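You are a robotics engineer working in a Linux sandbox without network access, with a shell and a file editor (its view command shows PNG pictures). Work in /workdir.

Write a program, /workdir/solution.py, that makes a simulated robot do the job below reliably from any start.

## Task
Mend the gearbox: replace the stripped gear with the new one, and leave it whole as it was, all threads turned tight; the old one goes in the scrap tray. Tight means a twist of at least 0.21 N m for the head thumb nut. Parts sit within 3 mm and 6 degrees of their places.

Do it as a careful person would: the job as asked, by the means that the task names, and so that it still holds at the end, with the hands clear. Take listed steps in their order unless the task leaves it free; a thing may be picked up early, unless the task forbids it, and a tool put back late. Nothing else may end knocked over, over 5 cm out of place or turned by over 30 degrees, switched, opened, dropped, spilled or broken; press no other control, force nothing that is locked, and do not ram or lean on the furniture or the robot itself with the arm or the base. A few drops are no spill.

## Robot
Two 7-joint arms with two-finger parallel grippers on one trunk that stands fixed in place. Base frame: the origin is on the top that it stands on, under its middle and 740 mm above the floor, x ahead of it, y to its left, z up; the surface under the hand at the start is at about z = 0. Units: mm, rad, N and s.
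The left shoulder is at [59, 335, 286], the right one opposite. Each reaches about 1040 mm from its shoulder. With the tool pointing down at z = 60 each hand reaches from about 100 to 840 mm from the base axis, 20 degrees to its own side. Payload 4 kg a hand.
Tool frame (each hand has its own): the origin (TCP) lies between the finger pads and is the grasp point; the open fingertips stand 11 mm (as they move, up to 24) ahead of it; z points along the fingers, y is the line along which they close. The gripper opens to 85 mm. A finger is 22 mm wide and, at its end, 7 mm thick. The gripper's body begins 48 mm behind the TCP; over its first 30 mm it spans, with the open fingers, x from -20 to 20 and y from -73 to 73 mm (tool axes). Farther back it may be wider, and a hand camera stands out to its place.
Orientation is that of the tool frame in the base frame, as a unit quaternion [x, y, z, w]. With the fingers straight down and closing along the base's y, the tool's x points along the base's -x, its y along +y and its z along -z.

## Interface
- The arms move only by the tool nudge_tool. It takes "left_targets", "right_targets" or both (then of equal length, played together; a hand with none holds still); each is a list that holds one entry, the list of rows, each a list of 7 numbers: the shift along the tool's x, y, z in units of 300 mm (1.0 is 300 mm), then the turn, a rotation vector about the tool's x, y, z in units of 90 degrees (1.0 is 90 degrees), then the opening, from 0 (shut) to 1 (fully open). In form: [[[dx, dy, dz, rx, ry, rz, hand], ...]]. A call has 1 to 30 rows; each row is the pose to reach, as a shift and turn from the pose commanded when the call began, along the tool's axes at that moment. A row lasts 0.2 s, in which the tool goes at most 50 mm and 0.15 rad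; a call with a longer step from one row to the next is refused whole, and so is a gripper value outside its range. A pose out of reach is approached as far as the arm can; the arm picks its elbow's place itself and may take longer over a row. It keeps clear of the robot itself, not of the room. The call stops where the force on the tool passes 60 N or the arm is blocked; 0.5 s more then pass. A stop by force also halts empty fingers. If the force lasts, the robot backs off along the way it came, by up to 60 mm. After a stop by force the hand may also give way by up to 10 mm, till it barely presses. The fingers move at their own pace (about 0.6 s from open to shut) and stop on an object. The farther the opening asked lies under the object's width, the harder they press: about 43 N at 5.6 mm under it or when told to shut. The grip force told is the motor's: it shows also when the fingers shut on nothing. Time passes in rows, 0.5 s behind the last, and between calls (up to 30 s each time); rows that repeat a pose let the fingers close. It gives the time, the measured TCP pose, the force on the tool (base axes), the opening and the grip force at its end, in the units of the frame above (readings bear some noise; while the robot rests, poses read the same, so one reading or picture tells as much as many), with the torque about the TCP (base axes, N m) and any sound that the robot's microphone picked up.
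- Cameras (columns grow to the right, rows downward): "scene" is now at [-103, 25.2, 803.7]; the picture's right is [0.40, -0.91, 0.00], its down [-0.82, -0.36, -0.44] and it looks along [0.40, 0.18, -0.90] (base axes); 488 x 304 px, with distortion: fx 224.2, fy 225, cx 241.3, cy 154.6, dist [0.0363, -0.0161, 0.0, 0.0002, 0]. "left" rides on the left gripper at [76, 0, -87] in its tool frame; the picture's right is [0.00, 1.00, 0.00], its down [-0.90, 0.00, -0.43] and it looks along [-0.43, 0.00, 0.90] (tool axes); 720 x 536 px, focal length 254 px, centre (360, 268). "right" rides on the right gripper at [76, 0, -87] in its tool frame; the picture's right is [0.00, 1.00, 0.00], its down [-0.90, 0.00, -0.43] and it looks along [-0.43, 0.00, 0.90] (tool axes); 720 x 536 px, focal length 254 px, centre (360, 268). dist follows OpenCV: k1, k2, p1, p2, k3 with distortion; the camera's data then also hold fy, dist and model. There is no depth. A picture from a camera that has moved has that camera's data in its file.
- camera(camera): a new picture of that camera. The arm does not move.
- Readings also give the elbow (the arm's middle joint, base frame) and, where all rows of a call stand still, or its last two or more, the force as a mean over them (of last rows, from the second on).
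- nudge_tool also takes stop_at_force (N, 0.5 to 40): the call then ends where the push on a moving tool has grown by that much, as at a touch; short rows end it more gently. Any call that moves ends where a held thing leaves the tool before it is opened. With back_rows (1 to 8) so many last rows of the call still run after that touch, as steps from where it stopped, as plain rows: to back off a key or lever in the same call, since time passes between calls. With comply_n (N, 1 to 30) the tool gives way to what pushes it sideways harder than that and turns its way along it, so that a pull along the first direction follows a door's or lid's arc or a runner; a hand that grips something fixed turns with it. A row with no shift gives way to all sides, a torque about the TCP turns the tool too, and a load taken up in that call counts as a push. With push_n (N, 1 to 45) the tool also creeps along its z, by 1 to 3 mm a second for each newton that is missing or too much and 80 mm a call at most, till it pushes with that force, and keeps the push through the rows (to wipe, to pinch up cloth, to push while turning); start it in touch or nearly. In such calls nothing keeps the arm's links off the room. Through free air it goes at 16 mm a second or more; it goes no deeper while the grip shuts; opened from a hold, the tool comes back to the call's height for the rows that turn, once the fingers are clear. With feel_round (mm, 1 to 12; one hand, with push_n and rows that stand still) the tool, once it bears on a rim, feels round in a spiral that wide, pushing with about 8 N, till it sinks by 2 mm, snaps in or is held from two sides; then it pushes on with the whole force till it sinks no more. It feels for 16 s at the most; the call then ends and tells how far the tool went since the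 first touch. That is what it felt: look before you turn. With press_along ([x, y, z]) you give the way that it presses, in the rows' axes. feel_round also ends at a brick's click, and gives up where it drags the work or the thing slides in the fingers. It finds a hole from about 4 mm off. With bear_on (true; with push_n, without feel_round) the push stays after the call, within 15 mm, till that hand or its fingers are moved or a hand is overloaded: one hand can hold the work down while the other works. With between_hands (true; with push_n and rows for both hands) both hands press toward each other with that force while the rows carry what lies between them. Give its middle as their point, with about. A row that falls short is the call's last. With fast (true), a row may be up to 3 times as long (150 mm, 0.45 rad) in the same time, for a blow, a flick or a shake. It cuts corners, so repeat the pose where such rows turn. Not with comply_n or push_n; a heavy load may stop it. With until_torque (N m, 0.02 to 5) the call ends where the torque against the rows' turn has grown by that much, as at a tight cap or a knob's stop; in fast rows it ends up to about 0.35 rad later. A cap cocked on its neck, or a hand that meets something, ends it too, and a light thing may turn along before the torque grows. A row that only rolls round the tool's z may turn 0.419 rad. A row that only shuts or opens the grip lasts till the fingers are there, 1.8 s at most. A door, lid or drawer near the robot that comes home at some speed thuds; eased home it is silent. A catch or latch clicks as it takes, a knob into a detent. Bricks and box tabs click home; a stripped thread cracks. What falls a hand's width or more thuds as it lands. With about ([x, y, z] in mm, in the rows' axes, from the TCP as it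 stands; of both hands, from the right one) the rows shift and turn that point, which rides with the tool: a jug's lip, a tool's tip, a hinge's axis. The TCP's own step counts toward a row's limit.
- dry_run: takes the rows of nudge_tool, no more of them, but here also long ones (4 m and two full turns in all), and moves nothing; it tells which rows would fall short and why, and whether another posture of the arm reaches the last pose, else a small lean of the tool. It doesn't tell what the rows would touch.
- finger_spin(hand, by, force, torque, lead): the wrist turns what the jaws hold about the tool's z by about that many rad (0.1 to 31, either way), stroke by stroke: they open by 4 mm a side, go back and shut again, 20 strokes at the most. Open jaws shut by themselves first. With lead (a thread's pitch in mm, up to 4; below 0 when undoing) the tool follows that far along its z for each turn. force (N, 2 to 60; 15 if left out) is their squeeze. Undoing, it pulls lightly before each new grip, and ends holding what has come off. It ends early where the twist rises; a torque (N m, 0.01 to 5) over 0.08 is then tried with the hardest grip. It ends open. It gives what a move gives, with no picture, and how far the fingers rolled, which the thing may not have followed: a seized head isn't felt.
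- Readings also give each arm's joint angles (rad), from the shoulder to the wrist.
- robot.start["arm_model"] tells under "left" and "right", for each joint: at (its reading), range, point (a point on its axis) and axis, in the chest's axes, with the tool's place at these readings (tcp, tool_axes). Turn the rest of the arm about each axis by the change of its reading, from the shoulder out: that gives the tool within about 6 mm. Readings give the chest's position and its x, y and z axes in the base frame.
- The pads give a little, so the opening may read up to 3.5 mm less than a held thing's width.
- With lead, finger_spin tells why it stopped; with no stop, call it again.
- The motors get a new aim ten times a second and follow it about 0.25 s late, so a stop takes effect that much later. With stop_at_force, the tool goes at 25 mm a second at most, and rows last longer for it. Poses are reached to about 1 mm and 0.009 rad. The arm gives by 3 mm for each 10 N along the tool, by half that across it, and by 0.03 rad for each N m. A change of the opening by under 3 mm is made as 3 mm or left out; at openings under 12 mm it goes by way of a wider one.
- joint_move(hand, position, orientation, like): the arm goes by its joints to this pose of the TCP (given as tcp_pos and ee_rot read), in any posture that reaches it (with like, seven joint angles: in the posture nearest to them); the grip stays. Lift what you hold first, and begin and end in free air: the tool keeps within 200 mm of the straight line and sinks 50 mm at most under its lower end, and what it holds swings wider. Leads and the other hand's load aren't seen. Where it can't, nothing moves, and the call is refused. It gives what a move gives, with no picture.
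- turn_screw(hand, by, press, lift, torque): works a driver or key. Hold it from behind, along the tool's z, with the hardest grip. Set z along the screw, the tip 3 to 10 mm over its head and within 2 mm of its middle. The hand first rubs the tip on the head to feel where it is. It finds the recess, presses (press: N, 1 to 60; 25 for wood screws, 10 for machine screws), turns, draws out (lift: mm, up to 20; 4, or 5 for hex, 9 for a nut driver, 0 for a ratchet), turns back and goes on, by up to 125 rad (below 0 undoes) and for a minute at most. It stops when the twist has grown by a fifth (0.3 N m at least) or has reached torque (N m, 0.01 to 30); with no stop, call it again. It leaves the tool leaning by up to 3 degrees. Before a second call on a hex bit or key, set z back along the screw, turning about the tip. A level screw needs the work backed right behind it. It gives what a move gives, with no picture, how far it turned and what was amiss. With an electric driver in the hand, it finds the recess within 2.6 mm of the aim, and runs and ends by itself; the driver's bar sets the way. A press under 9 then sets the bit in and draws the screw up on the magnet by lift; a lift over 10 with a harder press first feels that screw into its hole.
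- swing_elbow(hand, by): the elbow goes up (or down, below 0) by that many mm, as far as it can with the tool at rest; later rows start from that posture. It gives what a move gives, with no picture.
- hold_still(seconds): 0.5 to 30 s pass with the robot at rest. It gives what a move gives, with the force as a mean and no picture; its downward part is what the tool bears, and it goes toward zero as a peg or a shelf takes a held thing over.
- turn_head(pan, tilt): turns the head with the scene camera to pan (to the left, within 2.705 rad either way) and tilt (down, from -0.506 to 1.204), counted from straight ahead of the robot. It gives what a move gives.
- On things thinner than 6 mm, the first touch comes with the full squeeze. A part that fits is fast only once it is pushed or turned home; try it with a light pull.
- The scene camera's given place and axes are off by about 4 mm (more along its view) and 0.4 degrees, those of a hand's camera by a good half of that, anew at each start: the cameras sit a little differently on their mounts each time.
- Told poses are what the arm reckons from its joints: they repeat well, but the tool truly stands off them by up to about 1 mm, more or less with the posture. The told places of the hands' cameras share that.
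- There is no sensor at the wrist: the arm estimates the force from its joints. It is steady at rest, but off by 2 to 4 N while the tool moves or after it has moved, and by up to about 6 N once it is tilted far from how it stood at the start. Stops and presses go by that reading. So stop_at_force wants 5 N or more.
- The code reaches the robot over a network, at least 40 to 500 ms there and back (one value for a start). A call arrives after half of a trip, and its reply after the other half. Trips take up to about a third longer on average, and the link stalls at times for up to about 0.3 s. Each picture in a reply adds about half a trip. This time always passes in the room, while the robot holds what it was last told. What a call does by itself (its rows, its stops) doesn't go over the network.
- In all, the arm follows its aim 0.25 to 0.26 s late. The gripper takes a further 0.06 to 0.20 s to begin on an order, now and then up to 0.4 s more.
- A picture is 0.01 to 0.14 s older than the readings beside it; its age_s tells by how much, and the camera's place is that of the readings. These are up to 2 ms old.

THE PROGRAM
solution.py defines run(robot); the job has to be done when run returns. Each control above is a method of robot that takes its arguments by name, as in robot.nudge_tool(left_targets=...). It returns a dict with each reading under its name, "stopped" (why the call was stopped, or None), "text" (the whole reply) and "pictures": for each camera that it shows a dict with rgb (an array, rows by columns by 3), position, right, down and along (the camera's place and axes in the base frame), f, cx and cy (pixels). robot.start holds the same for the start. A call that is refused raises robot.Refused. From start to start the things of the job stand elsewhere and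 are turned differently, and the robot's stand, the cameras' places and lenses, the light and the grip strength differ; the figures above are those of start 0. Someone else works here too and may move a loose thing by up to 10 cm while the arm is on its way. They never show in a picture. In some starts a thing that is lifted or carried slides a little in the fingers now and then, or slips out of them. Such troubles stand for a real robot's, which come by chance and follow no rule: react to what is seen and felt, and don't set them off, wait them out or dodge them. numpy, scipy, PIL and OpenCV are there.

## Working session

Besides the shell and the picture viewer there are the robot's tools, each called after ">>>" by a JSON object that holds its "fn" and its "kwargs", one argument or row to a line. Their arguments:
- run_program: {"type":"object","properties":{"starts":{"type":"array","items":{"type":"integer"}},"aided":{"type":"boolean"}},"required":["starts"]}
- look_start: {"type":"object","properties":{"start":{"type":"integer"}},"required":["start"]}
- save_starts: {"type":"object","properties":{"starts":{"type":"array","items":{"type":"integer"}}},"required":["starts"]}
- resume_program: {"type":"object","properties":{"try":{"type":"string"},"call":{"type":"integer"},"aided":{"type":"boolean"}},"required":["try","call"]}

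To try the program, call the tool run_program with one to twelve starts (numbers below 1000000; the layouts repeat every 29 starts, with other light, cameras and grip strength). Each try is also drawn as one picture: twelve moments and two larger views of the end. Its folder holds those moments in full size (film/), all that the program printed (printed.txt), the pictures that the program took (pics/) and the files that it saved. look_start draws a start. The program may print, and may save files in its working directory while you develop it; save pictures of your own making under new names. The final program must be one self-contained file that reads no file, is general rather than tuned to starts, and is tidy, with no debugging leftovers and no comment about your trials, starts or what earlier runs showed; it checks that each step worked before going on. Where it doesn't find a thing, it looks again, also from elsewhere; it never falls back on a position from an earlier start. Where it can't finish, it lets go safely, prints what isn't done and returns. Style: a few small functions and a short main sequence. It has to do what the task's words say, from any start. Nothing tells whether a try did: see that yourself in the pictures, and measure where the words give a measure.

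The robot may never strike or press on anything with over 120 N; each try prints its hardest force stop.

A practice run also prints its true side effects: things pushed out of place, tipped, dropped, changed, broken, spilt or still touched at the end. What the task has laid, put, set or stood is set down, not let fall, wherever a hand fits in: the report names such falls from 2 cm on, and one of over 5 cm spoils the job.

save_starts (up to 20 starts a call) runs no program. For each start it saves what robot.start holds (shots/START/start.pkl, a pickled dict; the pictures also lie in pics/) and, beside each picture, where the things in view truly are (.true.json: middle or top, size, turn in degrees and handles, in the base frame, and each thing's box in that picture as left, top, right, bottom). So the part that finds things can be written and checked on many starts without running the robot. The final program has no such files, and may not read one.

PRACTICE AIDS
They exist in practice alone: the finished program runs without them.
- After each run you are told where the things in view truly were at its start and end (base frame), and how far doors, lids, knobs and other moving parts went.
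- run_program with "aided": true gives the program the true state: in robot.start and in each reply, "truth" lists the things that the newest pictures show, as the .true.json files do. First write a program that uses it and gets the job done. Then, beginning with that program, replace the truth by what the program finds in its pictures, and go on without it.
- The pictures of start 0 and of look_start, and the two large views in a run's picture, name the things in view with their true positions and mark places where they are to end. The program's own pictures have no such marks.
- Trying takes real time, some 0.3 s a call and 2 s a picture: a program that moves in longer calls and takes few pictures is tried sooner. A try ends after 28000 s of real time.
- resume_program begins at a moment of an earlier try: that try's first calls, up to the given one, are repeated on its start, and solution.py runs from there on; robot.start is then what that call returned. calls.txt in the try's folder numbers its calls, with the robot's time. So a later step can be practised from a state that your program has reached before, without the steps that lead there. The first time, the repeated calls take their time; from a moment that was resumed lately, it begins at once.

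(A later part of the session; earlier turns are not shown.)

>>> {"fn": "run_program", "kwargs": {
  "starts": [174,175,176,177,178,179,180,181,182,183,184,185]
}}

```text
start 174: the program ran to its end; ended at 825 s after 220 calls; force stops 0; side effects: none; picture: runs/051_start174/film.png
truly, at the start (base frame, mm): new gear middle [142.0, -9.0, 12.0], turned 178.0 degrees; bearing block middle [315.0, -90.0, 62.0], turned -90.0 degrees; swash plate middle [310.0, -90.0, 91.0], turned -90.0 degrees; rotor head middle [315.0, -90.0, 115.0], turned -90.0 degrees; head thumb nut middle [315.0, -90.0, 136.0], turned -90.0 degrees; stripped gear middle [315.0, -90.0, 44.0], turned -90.0 degrees; scrap tray top [265.0, 282.0, 4.0], turned 164.0 degrees; tail rotor middle [620.0, 125.0, 541.0], turned to -0.0 degrees (shut 0.0, open 360.0); scrap tray middle [265.0, 282.0, 13.0], turned 164.0 degrees; leaflet middle [548.0, -24.0, 133.0], turned -90.0 degrees; blue tool box lid middle [623.0, -445.0, 270.0], turned to -0.0 degrees (shut 0.0, open 100.0)
truly, at the end (base frame, mm): new gear middle [315.0, -90.0, 44.0], turned -92.0 degrees; bearing block middle [315.0, -90.0, 62.0], turned -90.0 degrees; swash plate middle [310.0, -90.0, 91.0], turned -90.0 degrees; rotor head middle [316.0, -90.0, 115.0], turned -90.0 degrees; head thumb nut middle [315.0, -90.0, 136.0], turned 78.0 degrees; stripped gear middle [265.0, 282.0, 16.0], turned -135.0 degrees; scrap tray top [265.0, 282.0, 4.0], turned 164.0 degrees; scrap tray middle [265.0, 282.0, 13.0], turned 164.0 degrees; blue tool box lid middle [623.0, -445.0, 270.0], turned to -0.0 degrees (shut 0.0, open 100.0); folded orange t-shirt middle [320.0, -473.0, 31.0], turned -89.0 degrees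; tail rotor middle [620.0, 125.0, 541.0], turned to -0.0 degrees (shut 0.0, open 360.0); leaflet middle [548.0, -24.0, 133.0], turned -90.0 degrees; folded orange t-shirt middle [328.0, -468.0, 10.0], turned -91.0 degrees; blue tool box middle [631.0, -448.0, 115.0], turned 65.0 degrees
truly, parts that move: tail rotor turns from 0 (shut) to 360 (open) degrees: -0 at the start, -0 to -0 on the way, -0 at the end; blue tool box lid turns from 0 (shut) to 100 (open) degrees: -0 at the start, -0 to -0 on the way, -0 at the end
The gearbox is mended.

start 175: the program ran to its end; ended at 899 s after 265 calls; force stops 0; side effects: none; picture: runs/051_start175/film.png
truly, at the start (base frame, mm): new gear middle [116.0, 78.0, 12.0], turned -72.0 degrees; bearing block middle [265.0, -140.0, 62.0], turned -90.0 degrees; swash plate middle [260.0, -140.0, 91.0], turned -90.0 degrees; rotor head middle [265.0, -140.0, 115.0], turned -90.0 degrees; head thumb nut middle [265.0, -140.0, 136.0], turned -90.0 degrees; stripped gear middle [265.0, -140.0, 44.0], turned -90.0 degrees; scrap tray top [221.0, 270.0, 4.0], turned -95.0 degrees; leaflet middle [503.0, -84.0, 133.0], turned -82.0 degrees; blue tool box lid middle [573.0, -495.0, 270.0], turned to -0.0 degrees (shut 0.0, open 100.0); blue tool box middle [581.0, -498.0, 115.0], turned 65.0 degrees
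truly, at the end (base frame, mm): new gear middle [265.0, -139.0, 44.0], turned 53.0 degrees; bearing block middle [265.0, -141.0, 62.0], turned -90.0 degrees; swash plate middle [260.0, -140.0, 91.0], turned -91.0 degrees; rotor head middle [265.0, -140.0, 115.0], turned -90.0 degrees; head thumb nut middle [265.0, -140.0, 136.0], turned 16.0 degrees; stripped gear middle [224.0, 269.0, 16.0], turned -154.0 degrees; scrap tray top [221.0, 270.0, 4.0], turned -95.0 degrees; blue tool box lid middle [573.0, -495.0, 270.0], turned to -0.0 degrees (shut 0.0, open 100.0); scrap tray middle [221.0, 270.0, 13.0], turned -95.0 degrees; folded orange t-shirt middle [270.0, -523.0, 31.0], turned -89.0 degrees; blue tool box middle [581.0, -498.0, 115.0], turned 65.0 degrees; folded orange t-shirt middle [278.0, -518.0, 10.0], turned -91.0 degrees; leaflet middle [503.0, -84.0, 133.0], turned -82.0 degrees
truly, parts that move: blue tool box lid turns from 0 (shut) to 100 (open) degrees: -0 at the start, -0 to -0 on the way, -0 at the end
Setback: the bearing block slipped out of the fingers
The gearbox is mended.

start 176: the program ran to its end; ended at 823 s after 222 calls; force stops 0; side effects: none; picture: runs/051_start176/film.png
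truly, at the start (base frame, mm): new gear middle [193.0, 65.0, 12.0], turned 178.0 degrees; bearing block middle [315.0, -90.0, 62.0], turned -90.0 degrees; swash plate middle [310.0, -90.0, 91.0], turned -90.0 degrees; rotor head middle [315.0, -90.0, 115.0], turned -90.0 degrees; head thumb nut middle [315.0, -90.0, 136.0], turned -90.0 degrees; stripped gear middle [315.0, -90.0, 44.0], turned -90.0 degrees; scrap tray top [253.0, 325.0, 4.0], turned -127.0 degrees; leaflet middle [516.0, 22.0, 133.0], turned -77.0 degrees; blue tool box lid middle [623.0, -445.0, 270.0], turned to -0.0 degrees (shut 0.0, open 100.0); scrap tray middle [253.0, 325.0, 13.0], turned -127.0 degrees; blue tool box middle [631.0, -448.0, 115.0], turned 65.0 degrees
truly, at the end (base frame, mm): new gear middle [315.0, -89.0, 44.0], turned -92.0 degrees; bearing block middle [315.0, -90.0, 62.0], turned -90.0 degrees; swash plate middle [310.0, -90.0, 91.0], turned -90.0 degrees; rotor head middle [315.0, -90.0, 115.0], turned -90.0 degrees; head thumb nut middle [315.0, -90.0, 136.0], turned 73.0 degrees; stripped gear middle [255.0, 326.0, 16.0], turned -141.0 degrees; scrap tray top [253.0, 325.0, 4.0], turned -127.0 degrees; blue tool box lid middle [623.0, -445.0, 270.0], turned to -0.0 degrees (shut 0.0, open 100.0); scrap tray middle [253.0, 325.0, 13.0], turned -127.0 degrees; leaflet middle [516.0, 22.0, 133.0], turned -77.0 degrees; folded orange t-shirt middle [320.0, -473.0, 31.0], turned -89.0 degrees; folded orange t-shirt middle [328.0, -468.0, 10.0], turned -91.0 degrees; blue tool box middle [631.0, -448.0, 115.0], turned 65.0 degrees
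truly, parts that move: blue tool box lid turns from 0 (shut) to 100 (open) degrees: -0 at the start, -0 to -0 on the way, -0 at the end
The gearbox is mended.

start 177: the program ran to its end; ended at 875 s after 237 calls; force stops 0; side effects: none; picture: runs/051_start177/film.png
truly, at the start (base frame, mm): new gear middle [166.0, -13.0, 12.0], turned 51.0 degrees; bearing block middle [315.0, -90.0, 62.0], turned -90.0 degrees; swash plate middle [310.0, -90.0, 91.0], turned -90.0 degrees; rotor head middle [315.0, -90.0, 115.0], turned -90.0 degrees; head thumb nut middle [315.0, -90.0, 136.0], turned -90.0 degrees; stripped gear middle [315.0, -90.0, 44.0], turned -90.0 degrees; scrap tray top [219.0, 324.0, 4.0], turned -64.0 degrees; leaflet middle [512.0, -36.0, 133.0], turned -84.0 degrees; blue tool box lid middle [623.0, -445.0, 270.0], turned to -0.0 degrees (shut 0.0, open 100.0); blue tool box middle [631.0, -448.0, 115.0], turned 65.0 degrees; scrap tray middle [219.0, 324.0, 13.0], turned -64.0 degrees; folded orange t-shirt middle [320.0, -473.0, 31.0], turned -89.0 degrees; folded orange t-shirt middle [328.0, -468.0, 10.0], turned -91.0 degrees
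truly, at the end (base frame, mm): new gear middle [315.0, -90.0, 44.0], turned 126.0 degrees; bearing block middle [315.0, -90.0, 62.0], turned -90.0 degrees; swash plate middle [311.0, -90.0, 91.0], turned -90.0 degrees; rotor head middle [316.0, -90.0, 115.0], turned -90.0 degrees; head thumb nut middle [315.0, -90.0, 136.0], turned 75.0 degrees; stripped gear middle [216.0, 324.0, 16.0], turned -120.0 degrees; scrap tray top [219.0, 324.0, 4.0], turned -64.0 degrees; blue tool box lid middle [623.0, -445.0, 270.0], turned to -0.0 degrees (shut 0.0, open 100.0); scrap tray middle [219.0, 324.0, 13.0], turned -64.0 degrees; folded orange t-shirt middle [320.0, -473.0, 31.0], turned -89.0 degrees; leaflet middle [512.0, -36.0, 133.0], turned -84.0 degrees; folded orange t-shirt middle [328.0, -468.0, 10.0], turned -91.0 degrees; blue tool box middle [631.0, -448.0, 115.0], turned 65.0 degrees
truly, parts that move: blue tool box lid turns from 0 (shut) to 100 (open) degrees: -0 at the start, -0 to -0 on the way, -0 at the end
Setback: the shaft collar slipped out of the fingers
The gearbox is mended.

start 178: the program ran to its end; ended at 1324 s after 504 calls; force stops 0; side effects: none; picture: runs/051_start178/film.png
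truly, at the start (base frame, mm): new gear middle [167.0, 193.0, 12.0], turned 156.0 degrees; bearing block middle [315.0, -90.0, 62.0], turned -90.0 degrees; swash plate middle [310.0, -90.0, 91.0], turned -90.0 degrees; rotor head middle [315.0, -90.0, 115.0], turned -90.0 degrees; head thumb nut middle [315.0, -90.0, 136.0], turned -90.0 degrees; stripped gear middle [315.0, -90.0, 44.0], turned -90.0 degrees; scrap tray top [315.0, 352.0, 4.0], turned -87.0 degrees; tail rotor middle [620.0, 125.0, 541.0], turned to -0.0 degrees (shut 0.0, open 360.0); leaflet middle [527.0, 138.0, 133.0], turned -86.0 degrees; scrap tray middle [315.0, 352.0, 13.0], turned -87.0 degrees; blue tool box lid middle [623.0, -445.0, 270.0], turned to -0.0 degrees (shut 0.0, open 100.0)
truly, at the end (base frame, mm): new gear middle [316.0, -90.0, 44.0], turned -77.0 degrees; bearing block middle [316.0, -90.0, 62.0], turned -90.0 degrees; swash plate middle [310.0, -90.0, 91.0], turned -90.0 degrees; rotor head middle [315.0, -90.0, 115.0], turned -89.0 degrees; head thumb nut middle [315.0, -90.0, 136.0], turned -163.0 degrees; stripped gear middle [314.0, 350.0, 16.0], turned -124.0 degrees; scrap tray top [315.0, 352.0, 4.0], turned -87.0 degrees; blue tool box lid middle [623.0, -445.0, 270.0], turned to -0.0 degrees (shut 0.0, open 100.0); leaflet middle [527.0, 138.0, 133.0], turned -86.0 degrees; scrap tray middle [315.0, 352.0, 13.0], turned -87.0 degrees; tail rotor middle [620.0, 125.0, 541.0], turned to -0.0 degrees (shut 0.0, open 360.0); folded orange t-shirt middle [320.0, -473.0, 31.0], turned -89.0 degrees; folded orange t-shirt middle [329.0, -468.0, 10.0], turned -91.0 degrees; blue tool box middle [631.0, -448.0, 115.0], turned 65.0 degrees
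truly, parts that move: tail rotor turns from 0 (shut) to 360 (open) degrees: -0 at the start, -0 to -0 on the way, -0 at the end; blue tool box lid turns from 0 (shut) to 100 (open) degrees: -0 at the start, -0 to -0 on the way, -0 at the end
Setback: the thumb nut slipped out of the fingers
Setback: the thumb nut slipped out of the fingers
Setback: the new gear slipped out of the fingers
Setback: the nut slides over its thread, so it is upside down
The gearbox is mended.

start 179: the program ran to its end; ended at 847 s after 222 calls; force stops 0; side effects: none; picture: runs/051_start179/film.png
truly, at the start (base frame, mm): new gear middle [158.0, 120.0, 12.0], turned -50.0 degrees; bearing block middle [265.0, -90.0, 62.0], turned -90.0 degrees; swash plate middle [260.0, -90.0, 91.0], turned -90.0 degrees; rotor head middle [265.0, -90.0, 115.0], turned -90.0 degrees; head thumb nut middle [265.0, -90.0, 136.0], turned -90.0 degrees; stripped gear middle [265.0, -90.0, 44.0], turned -90.0 degrees; scrap tray top [241.0, 279.0, 4.0], turned -95.0 degrees; tail rotor middle [570.0, 124.0, 541.0], turned to -0.0 degrees (shut 0.0, open 360.0); leaflet middle [492.0, -9.0, 133.0], turned -91.0 degrees; scrap tray middle [241.0, 279.0, 13.0], turned -95.0 degrees; blue tool box lid middle [573.0, -445.0, 270.0], turned to -0.0 degrees (shut 0.0, open 100.0)
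truly, at the end (base frame, mm): new gear middle [265.0, -90.0, 44.0], turned 56.0 degrees; bearing block middle [264.0, -90.0, 62.0], turned -90.0 degrees; swash plate middle [259.0, -90.0, 91.0], turned -90.0 degrees; rotor head middle [264.0, -90.0, 115.0], turned -89.0 degrees; head thumb nut middle [265.0, -90.0, 136.0], turned 21.0 degrees; stripped gear middle [239.0, 279.0, 16.0], turned -135.0 degrees; scrap tray top [241.0, 279.0, 4.0], turned -95.0 degrees; blue tool box lid middle [573.0, -445.0, 270.0], turned to -0.0 degrees (shut 0.0, open 100.0); scrap tray middle [241.0, 279.0, 13.0], turned -95.0 degrees; tail rotor middle [570.0, 124.0, 541.0], turned to -0.0 degrees (shut 0.0, open 360.0); leaflet middle [492.0, -9.0, 133.0], turned -91.0 degrees; folded orange t-shirt middle [270.0, -473.0, 31.0], turned -89.0 degrees; blue tool box middle [581.0, -448.0, 115.0], turned 65.0 degrees; folded orange t-shirt middle [278.0, -468.0, 10.0], turned -91.0 degrees
truly, parts that move: tail rotor turns from 0 (shut) to 360 (open) degrees: -0 at the start, -0 to -0 on the way, -0 at the end; blue tool box lid turns from 0 (shut) to 100 (open) degrees: -0 at the start, -0 to -0 on the way, -0 at the end
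The gearbox is mended.

start 180: the program ran to its end; ended at 924 s after 271 calls; force stops 0; side effects: none; picture: runs/051_start180/film.png
truly, at the start (base frame, mm): new gear middle [172.0, 34.0, 12.0], turned -131.0 degrees; bearing block middle [315.0, -140.0, 62.0], turned -90.0 degrees; swash plate middle [310.0, -140.0, 91.0], turned -90.0 degrees; rotor head middle [315.0, -140.0, 115.0], turned -90.0 degrees; head thumb nut middle [315.0, -140.0, 136.0], turned -90.0 degrees; stripped gear middle [315.0, -140.0, 44.0], turned -90.0 degrees; scrap tray top [288.0, 285.0, 4.0], turned -73.0 degrees; leaflet middle [556.0, -65.0, 133.0], turned -81.0 degrees; scrap tray middle [288.0, 285.0, 13.0], turned -73.0 degrees
truly, at the end (base frame, mm): new gear middle [315.0, -140.0, 44.0], turned -36.0 degrees; bearing block middle [315.0, -141.0, 62.0], turned -90.0 degrees; swash plate middle [310.0, -140.0, 91.0], turned -90.0 degrees; rotor head middle [315.0, -140.0, 115.0], turned -89.0 degrees; head thumb nut middle [315.0, -140.0, 136.0], turned 56.0 degrees; stripped gear middle [289.0, 285.0, 16.0], turned -135.0 degrees; scrap tray top [288.0, 285.0, 4.0], turned -73.0 degrees; scrap tray middle [288.0, 285.0, 13.0], turned -73.0 degrees; blue tool box lid middle [623.0, -495.0, 270.0], turned to -0.0 degrees (shut 0.0, open 100.0); folded orange t-shirt middle [320.0, -523.0, 31.0], turned -89.0 degrees; folded orange t-shirt middle [328.0, -518.0, 10.0], turned -91.0 degrees; blue tool box middle [631.0, -498.0, 115.0], turned 65.0 degrees; leaflet middle [556.0, -65.0, 133.0], turned -81.0 degrees
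truly, parts that move: blue tool box lid turns from 0 (shut) to 100 (open) degrees: -0 at the start, -0 to -0 on the way, -0 at the end
Setback: the new gear slipped out of the fingers
Setback: the rotor head slipped out of the fingers
The gearbox is mended.

start 181: the program ran to its end; ended at 847 s after 222 calls; force stops 0; side effects: none; picture: runs/051_start181/film.png
truly, at the start (base frame, mm): new gear middle [195.0, 69.0, 12.0], turned -61.0 degrees; bearing block middle [265.0, -140.0, 62.0], turned -90.0 degrees; swash plate middle [260.0, -140.0, 91.0], turned -90.0 degrees; rotor head middle [265.0, -140.0, 115.0], turned -90.0 degrees; head thumb nut middle [265.0, -140.0, 136.0], turned -90.0 degrees; stripped gear middle [265.0, -140.0, 44.0], turned -90.0 degrees; scrap tray top [248.0, 261.0, 4.0], turned -95.0 degrees; tail rotor middle [570.0, 75.0, 541.0], turned to -0.0 degrees (shut 0.0, open 360.0); leaflet middle [535.0, -75.0, 133.0], turned -86.0 degrees; blue tool box lid middle [573.0, -495.0, 270.0], turned to -0.0 degrees (shut 0.0, open 100.0); scrap tray middle [248.0, 261.0, 13.0], turned -95.0 degrees; blue tool box middle [581.0, -498.0, 115.0], turned 65.0 degrees
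truly, at the end (base frame, mm): new gear middle [265.0, -139.0, 44.0], turned 22.0 degrees; bearing block middle [265.0, -140.0, 62.0], turned -90.0 degrees; swash plate middle [260.0, -140.0, 91.0], turned -90.0 degrees; rotor head middle [265.0, -140.0, 115.0], turned -90.0 degrees; head thumb nut middle [265.0, -140.0, 136.0], turned 167.0 degrees; stripped gear middle [249.0, 260.0, 16.0], turned -149.0 degrees; scrap tray top [248.0, 261.0, 4.0], turned -95.0 degrees; blue tool box lid middle [573.0, -495.0, 270.0], turned to -0.0 degrees (shut 0.0, open 100.0); scrap tray middle [248.0, 261.0, 13.0], turned -95.0 degrees; tail rotor middle [570.0, 75.0, 541.0], turned to -0.0 degrees (shut 0.0, open 360.0); folded orange t-shirt middle [270.0, -523.0, 31.0], turned -89.0 degrees; blue tool box middle [581.0, -498.0, 115.0], turned 65.0 degrees; folded orange t-shirt middle [279.0, -518.0, 10.0], turned -91.0 degrees; leaflet middle [535.0, -75.0, 133.0], turned -86.0 degrees
truly, parts that move: tail rotor turns from 0 (shut) to 360 (open) degrees: -0 at the start, -0 to -0 on the way, -0 at the end; blue tool box lid turns from 0 (shut) to 100 (open) degrees: -0 at the start, -0 to -0 on the way, -0 at the end
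The gearbox is mended.

start 182: the program ran to its end; ended at 947 s after 297 calls; force stops 0; side effects: none; picture: runs/051_start182/film.png
truly, at the start (base frame, mm): new gear middle [234.0, 67.0, 12.0], turned 27.0 degrees; bearing block middle [265.0, -140.0, 62.0], turned -90.0 degrees; swash plate middle [260.0, -140.0, 91.0], turned -90.0 degrees; rotor head middle [265.0, -140.0, 115.0], turned -90.0 degrees; head thumb nut middle [265.0, -140.0, 136.0], turned -90.0 degrees; stripped gear middle [265.0, -140.0, 44.0], turned -90.0 degrees; scrap tray top [257.0, 293.0, 4.0], turned -110.0 degrees; tail rotor middle [570.0, 75.0, 541.0], turned to -0.0 degrees (shut 0.0, open 360.0); leaflet middle [544.0, -91.0, 133.0], turned -96.0 degrees; blue tool box lid middle [573.0, -495.0, 270.0], turned to -0.0 degrees (shut 0.0, open 100.0); scrap tray middle [257.0, 293.0, 13.0], turned -110.0 degrees
truly, at the end (base frame, mm): new gear middle [265.0, -140.0, 44.0], turned 102.0 degrees; bearing block middle [265.0, -140.0, 62.0], turned -90.0 degrees; swash plate middle [260.0, -140.0, 91.0], turned -89.0 degrees; rotor head middle [265.0, -140.0, 115.0], turned -91.0 degrees; head thumb nut middle [265.0, -140.0, 136.0], turned -75.0 degrees; stripped gear middle [261.0, 297.0, 16.0], turned -135.0 degrees; scrap tray top [257.0, 293.0, 4.0], turned -110.0 degrees; blue tool box lid middle [573.0, -495.0, 270.0], turned to -0.0 degrees (shut 0.0, open 100.0); scrap tray middle [257.0, 293.0, 13.0], turned -110.0 degrees; tail rotor middle [570.0, 75.0, 541.0], turned to -0.0 degrees (shut 0.0, open 360.0); folded orange t-shirt middle [270.0, -523.0, 31.0], turned -89.0 degrees; blue tool box middle [581.0, -498.0, 115.0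], turned 65.0 degrees; folded orange t-shirt middle [279.0, -518.0, 10.0], turned -91.0 degrees
truly, parts that move: tail rotor turns from 0 (shut) to 360 (open) degrees: -0 at the start, -0 to -0 on the way, -0 at the end; blue tool box lid turns from 0 (shut) to 100 (open) degrees: -0 at the start, -0 to -0 on the way, -0 at the end
Setback: the thumb nut slipped out of the fingers
Setback: the thumb nut slipped out of the fingers
The gearbox is mended.

start 183: the program ran to its end; ended at 812 s after 225 calls; force stops 0; side effects: none; picture: runs/051_start183/film.png
truly, at the start (base frame, mm): new gear middle [237.0, 63.0, 12.0], turned 94.0 degrees; bearing block middle [265.0, -140.0, 62.0], turned -90.0 degrees; swash plate middle [260.0, -140.0, 91.0], turned -90.0 degrees; rotor head middle [265.0, -140.0, 115.0], turned -90.0 degrees; head thumb nut middle [265.0, -140.0, 136.0], turned -90.0 degrees; stripped gear middle [265.0, -140.0, 44.0], turned -90.0 degrees; scrap tray top [288.0, 229.0, 4.0], turned 29.0 degrees; tail rotor middle [570.0, 74.0, 541.0], turned to -0.0 degrees (shut 0.0, open 360.0); leaflet middle [517.0, 24.0, 133.0], turned -87.0 degrees; scrap tray middle [288.0, 229.0, 13.0], turned 29.0 degrees; blue tool box lid middle [573.0, -495.0, 270.0], turned to -0.0 degrees (shut 0.0, open 100.0)
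truly, at the end (base frame, mm): new gear middle [265.0, -141.0, 44.0], turned 169.0 degrees; bearing block middle [264.0, -139.0, 62.0], turned -90.0 degrees; swash plate middle [260.0, -140.0, 91.0], turned -90.0 degrees; rotor head middle [265.0, -140.0, 115.0], turned -89.0 degrees; head thumb nut middle [265.0, -140.0, 136.0], turned -13.0 degrees; stripped gear middle [289.0, 230.0, 16.0], turned -150.0 degrees; scrap tray top [288.0, 229.0, 4.0], turned 29.0 degrees; blue tool box lid middle [573.0, -495.0, 270.0], turned to -0.0 degrees (shut 0.0, open 100.0); scrap tray middle [288.0, 229.0, 13.0], turned 29.0 degrees; tail rotor middle [570.0, 74.0, 541.0], turned to -0.0 degrees (shut 0.0, open 360.0); leaflet middle [517.0, 24.0, 133.0], turned -87.0 degrees; folded orange t-shirt middle [270.0, -523.0, 31.0], turned -89.0 degrees; blue tool box middle [581.0, -498.0, 115.0], turned 65.0 degrees; folded orange t-shirt middle [278.0, -518.0, 10.0], turned -91.0 degrees
truly, parts that move: tail rotor turns from 0 (shut) to 360 (open) degrees: -0 at the start, -0 to -0 on the way, -0 at the end; blue tool box lid turns from 0 (shut) to 100 (open) degrees: -0 at the start, -0 to -0 on the way, -0 at the end
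The gearbox is mended.

start 184: the program ran to its end; ended at 954 s after 273 calls; force stops 0; side effects: none; picture: runs/051_start184/film.png
truly, at the start (base frame, mm): new gear middle [245.0, 86.0, 12.0], turned 96.0 degrees; bearing block middle [315.0, -90.0, 62.0], turned -90.0 degrees; swash plate middle [310.0, -90.0, 91.0], turned -90.0 degrees; rotor head middle [315.0, -90.0, 115.0], turned -90.0 degrees; head thumb nut middle [315.0, -90.0, 136.0], turned -90.0 degrees; stripped gear middle [315.0, -90.0, 44.0], turned -90.0 degrees; scrap tray top [299.0, 307.0, 4.0], turned 41.0 degrees; leaflet middle [530.0, -13.0, 133.0], turned -84.0 degrees; scrap tray middle [299.0, 307.0, 13.0], turned 41.0 degrees
truly, at the end (base frame, mm): new gear middle [315.0, -90.0, 44.0], turned 170.0 degrees; bearing block middle [316.0, -90.0, 62.0], turned -90.0 degrees; swash plate middle [310.0, -90.0, 91.0], turned -91.0 degrees; rotor head middle [315.0, -90.0, 115.0], turned -90.0 degrees; head thumb nut middle [315.0, -90.0, 136.0], turned 82.0 degrees; stripped gear middle [300.0, 306.0, 16.0], turned -135.0 degrees; scrap tray top [299.0, 307.0, 4.0], turned 41.0 degrees; blue tool box lid middle [623.0, -445.0, 270.0], turned to -0.0 degrees (shut 0.0, open 100.0); scrap tray middle [299.0, 307.0, 13.0], turned 41.0 degrees; folded orange t-shirt middle [320.0, -473.0, 31.0], turned -89.0 degrees; leaflet middle [530.0, -13.0, 133.0], turned -84.0 degrees; folded orange t-shirt middle [328.0, -468.0, 10.0], turned -91.0 degrees; blue tool box middle [631.0, -448.0, 115.0], turned 65.0 degrees
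truly, parts that move: blue tool box lid turns from 0 (shut) to 100 (open) degrees: -0 at the start, -0 to -0 on the way, -0 at the end
Setback: the shaft collar slipped out of the fingers
Setback: the rotor head slipped out of the fingers
The gearbox is mended.

start 185: the program ran to its end; ended at 814 s after 220 calls; force stops 0; side effects: none; picture: runs/051_start185/film.png
truly, at the start (base frame, mm): new gear middle [216.0, 14.0, 12.0], turned 74.0 degrees; bearing block middle [315.0, -140.0, 62.0], turned -90.0 degrees; swash plate middle [310.0, -140.0, 91.0], turned -90.0 degrees; rotor head middle [315.0, -140.0, 115.0], turned -90.0 degrees; head thumb nut middle [315.0, -140.0, 136.0], turned -90.0 degrees; stripped gear middle [315.0, -140.0, 44.0], turned -90.0 degrees; scrap tray top [326.0, 263.0, 4.0], turned -81.0 degrees; leaflet middle [568.0, -105.0, 133.0], turned -94.0 degrees; blue tool box lid middle [623.0, -495.0, 270.0], turned to -0.0 degrees (shut 0.0, open 100.0)
truly, at the end (base frame, mm): new gear middle [315.0, -140.0, 44.0], turned 149.0 degrees; bearing block middle [314.0, -140.0, 62.0], turned -90.0 degrees; swash plate middle [310.0, -140.0, 91.0], turned -90.0 degrees; rotor head middle [315.0, -140.0, 115.0], turned -89.0 degrees; head thumb nut middle [315.0, -140.0, 136.0], turned 38.0 degrees; stripped gear middle [327.0, 263.0, 16.0], turned -147.0 degrees; scrap tray top [326.0, 263.0, 4.0], turned -81.0 degrees; scrap tray middle [326.0, 263.0, 13.0], turned -81.0 degrees; blue tool box lid middle [623.0, -495.0, 270.0], turned to -0.0 degrees (shut 0.0, open 100.0); folded orange t-shirt middle [320.0, -523.0, 31.0], turned -89.0 degrees; folded orange t-shirt middle [328.0, -518.0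, 10.0], turned -91.0 degrees; blue tool box middle [631.0, -498.0, 115.0], turned 65.0 degrees
truly, parts that move: blue tool box lid turns from 0 (shut) to 100 (open) degrees: -0 at the start, -0 to -0 on the way, -0 at the end
The gearbox is mended.
```

View /workdir/runs/051_start178/film.png

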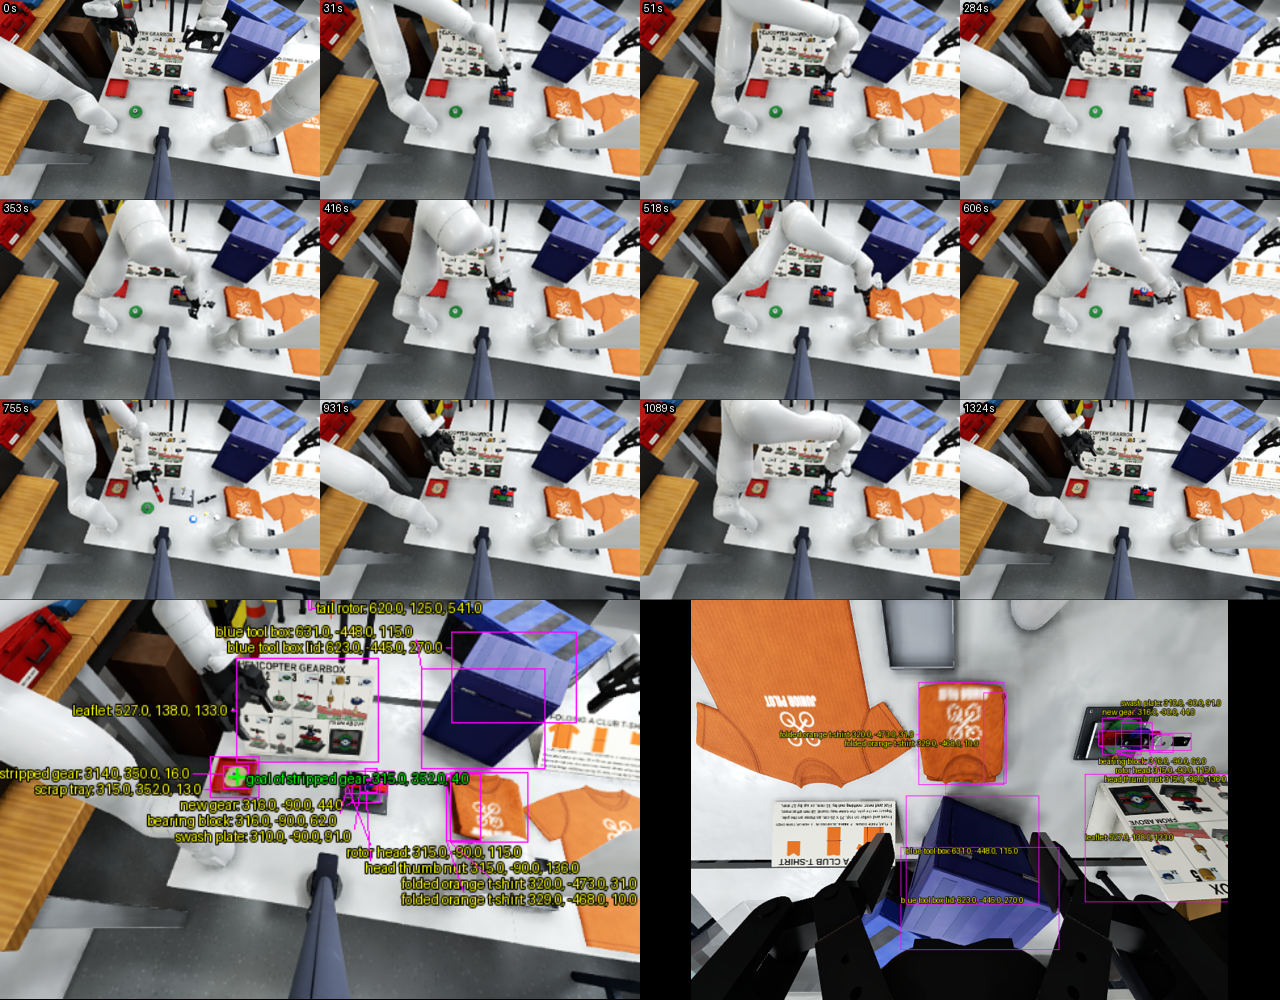

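```bash
cd /workdir && md5sum solution.py && sed -n 1,95p solution.py && grep -n "#" solution.py | grep -v "# ------" && grep -n "open(\|truth\|pickle\|print(" solution.py; python3 -m pyflakes solution.py 2>&1 | head; grep -c "slipped" runs/051_*/printed.txt
```

```text
1496fd04580c64d1ea224539ab69e772  solution.py
"""Replace the stripped gear of the gearbox, working with the left hand and its camera.

Units are mm, N and degrees unless a name says otherwise. A pose is a 4 x 4 matrix in the
base frame; the frame of a part has its origin in the middle of its foot and z along its bore.
"""
import math
from contextlib import suppress
from dataclasses import dataclass

import cv2
import numpy as np
from scipy.ndimage import maximum_filter1d
from scipy.optimize import least_squares
from scipy.spatial import ConvexHull
from scipy.spatial.transform import Rotation


# ---------------------------------------------------------------- poses

def shift(x=0.0, y=0.0, z=0.0):
    pose = np.eye(4)
    pose[:3, 3] = x, y, z
    return pose


def turn(x=0.0, y=0.0, z=0.0):
    """Rotation by a rotation vector in degrees."""
    pose = np.eye(4)
    pose[:3, :3] = cv2.Rodrigues(np.radians([x, y, z]))[0]
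    return pose


def apply(pose, points):
    return points @ pose[:3, :3].T + pose[:3, 3]


def inverse(pose):
    return np.linalg.inv(pose)


def rotvec(pose):
    return Rotation.from_matrix(pose[:3, :3]).as_rotvec(degrees=True)


def yaw_of(pose):
    return math.degrees(math.atan2(pose[1, 0], pose[0, 0]))


def tilt_of(pose):
    return math.degrees(math.acos(np.clip(pose[2, 2], -1, 1)))


def nudged(pose, by):
    """Shift a pose and turn it about its own origin, both along the base axes."""
    return shift(*(pose[:3, 3] + by[:3])) @ turn(*by[3:]) @ shift(*-pose[:3, 3]) @ pose


def change(start, goal):
    """The nudge that takes one pose to another."""
    return np.r_[goal[:3, 3] - start[:3, 3], rotvec(goal @ inverse(start))]


def at_height(pose, z):
    return shift(z=z - pose[2, 3]) @ pose


def upright(pose, z):
    return shift(*pose[:2, 3], z) @ turn(z=yaw_of(pose))


def wrap(angle, period=360):
    return (angle + period / 2) % period - period / 2


def all_yaws(period):
    """Turns that show a shape of this period in all its ways, none more than need be."""
    return np.arange(-period / 2, period / 2, 10) if period else [0]


def alike(a, b, distance, angle):
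    """True if two poses differ by less than this along and about each axis."""
    return bool((np.abs(change(a, b)) < np.repeat((distance, angle), 3)).all())


def apart(a, b):
    """Horizontal distance between two poses."""
    return float(np.linalg.norm(a[:2, 3] - b[:2, 3]))


# ---------------------------------------------------------------- shapes

# Each colour's log(R, G, B) less the table's, and weights on these that rise by about 1 into it.
COLOURS = {
    'background': ((-9.0, -9.0, -9.0), (0.0, 0.0, 0.0)),
    'hole': ((-9.0, -9.0, -9.0), (-0.2, -0.2, -0.2)),
92:# Each colour's log(R, G, B) less the table's, and weights on these that rise by about 1 into it.
218:    width: float                    # between the jaws
219:    poses: list                     # of the tool in the frame of the part, all as good
227:    period: int                     # turn after which it looks the same; 0 if it is round
228:    seat: float = 0.0               # height of its foot in the gearbox
229:    grips: tuple = ()               # the first serves at the mast, the others to get it free and upright
230:    reversible: bool = False        # looks the same with either end up
231:    play: float = 20.0              # seen this near to its seat, it can be nowhere else
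232:    aside: tuple = (-100, -60)      # where it is best laid down, counted from the gearbox
603:SPARE = 12.0    # the jaws open this much wider than a part
808:    # Seeing
984:    # Moving
1128:    # Steps of the job
1220:        for _ in range(3):          # a jolt can end the turning short of the torque
1255:                print('Setback:', setback)
1274:        print('Not done:', step.__name__.replace('_', ' '), *(thing.name for thing in things))
1276:        print('The gearbox is mended.')
python3.13: No module named pyflakes
runs/051_start174/printed.txt:0
runs/051_start175/printed.txt:1
runs/051_start176/printed.txt:0
runs/051_start177/printed.txt:1
runs/051_start178/printed.txt:3
runs/051_start179/printed.txt:0
runs/051_start180/printed.txt:2
runs/051_start181/printed.txt:0
runs/051_start182/printed.txt:2
runs/051_start183/printed.txt:0
runs/051_start184/printed.txt:2
runs/051_start185/printed.txt:0
```

```bash
cd /workdir && python3 - <<'EOF'
import cv2, numpy as np
t=[]
for s in range(174,186):
    im=cv2.imread(f'runs/051_start{s}/film.png')
    c=im[600:,640:]; c=cv2.resize(c,(426,266),interpolation=cv2.INTER_AREA); cv2.putText(c,str(s),(4,20),0,0.7,(255,255,255),2); t.append(c)
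cv2.imwrite('/tmp/ends.png',np.vstack([np.hstack(t[i:i+3]) for i in range(0,12,3)]))
EOF
ls runs/051_start178/film | tail -4; tail -3 runs/051_start178/calls.txt
```

```text
08_755s.png
09_931s.png
10_1089s.png
11_1324s.png
502 1321.6 s nudge_tool
503 1322.5 s nudge_tool
504 1323.8 s joint_move
```

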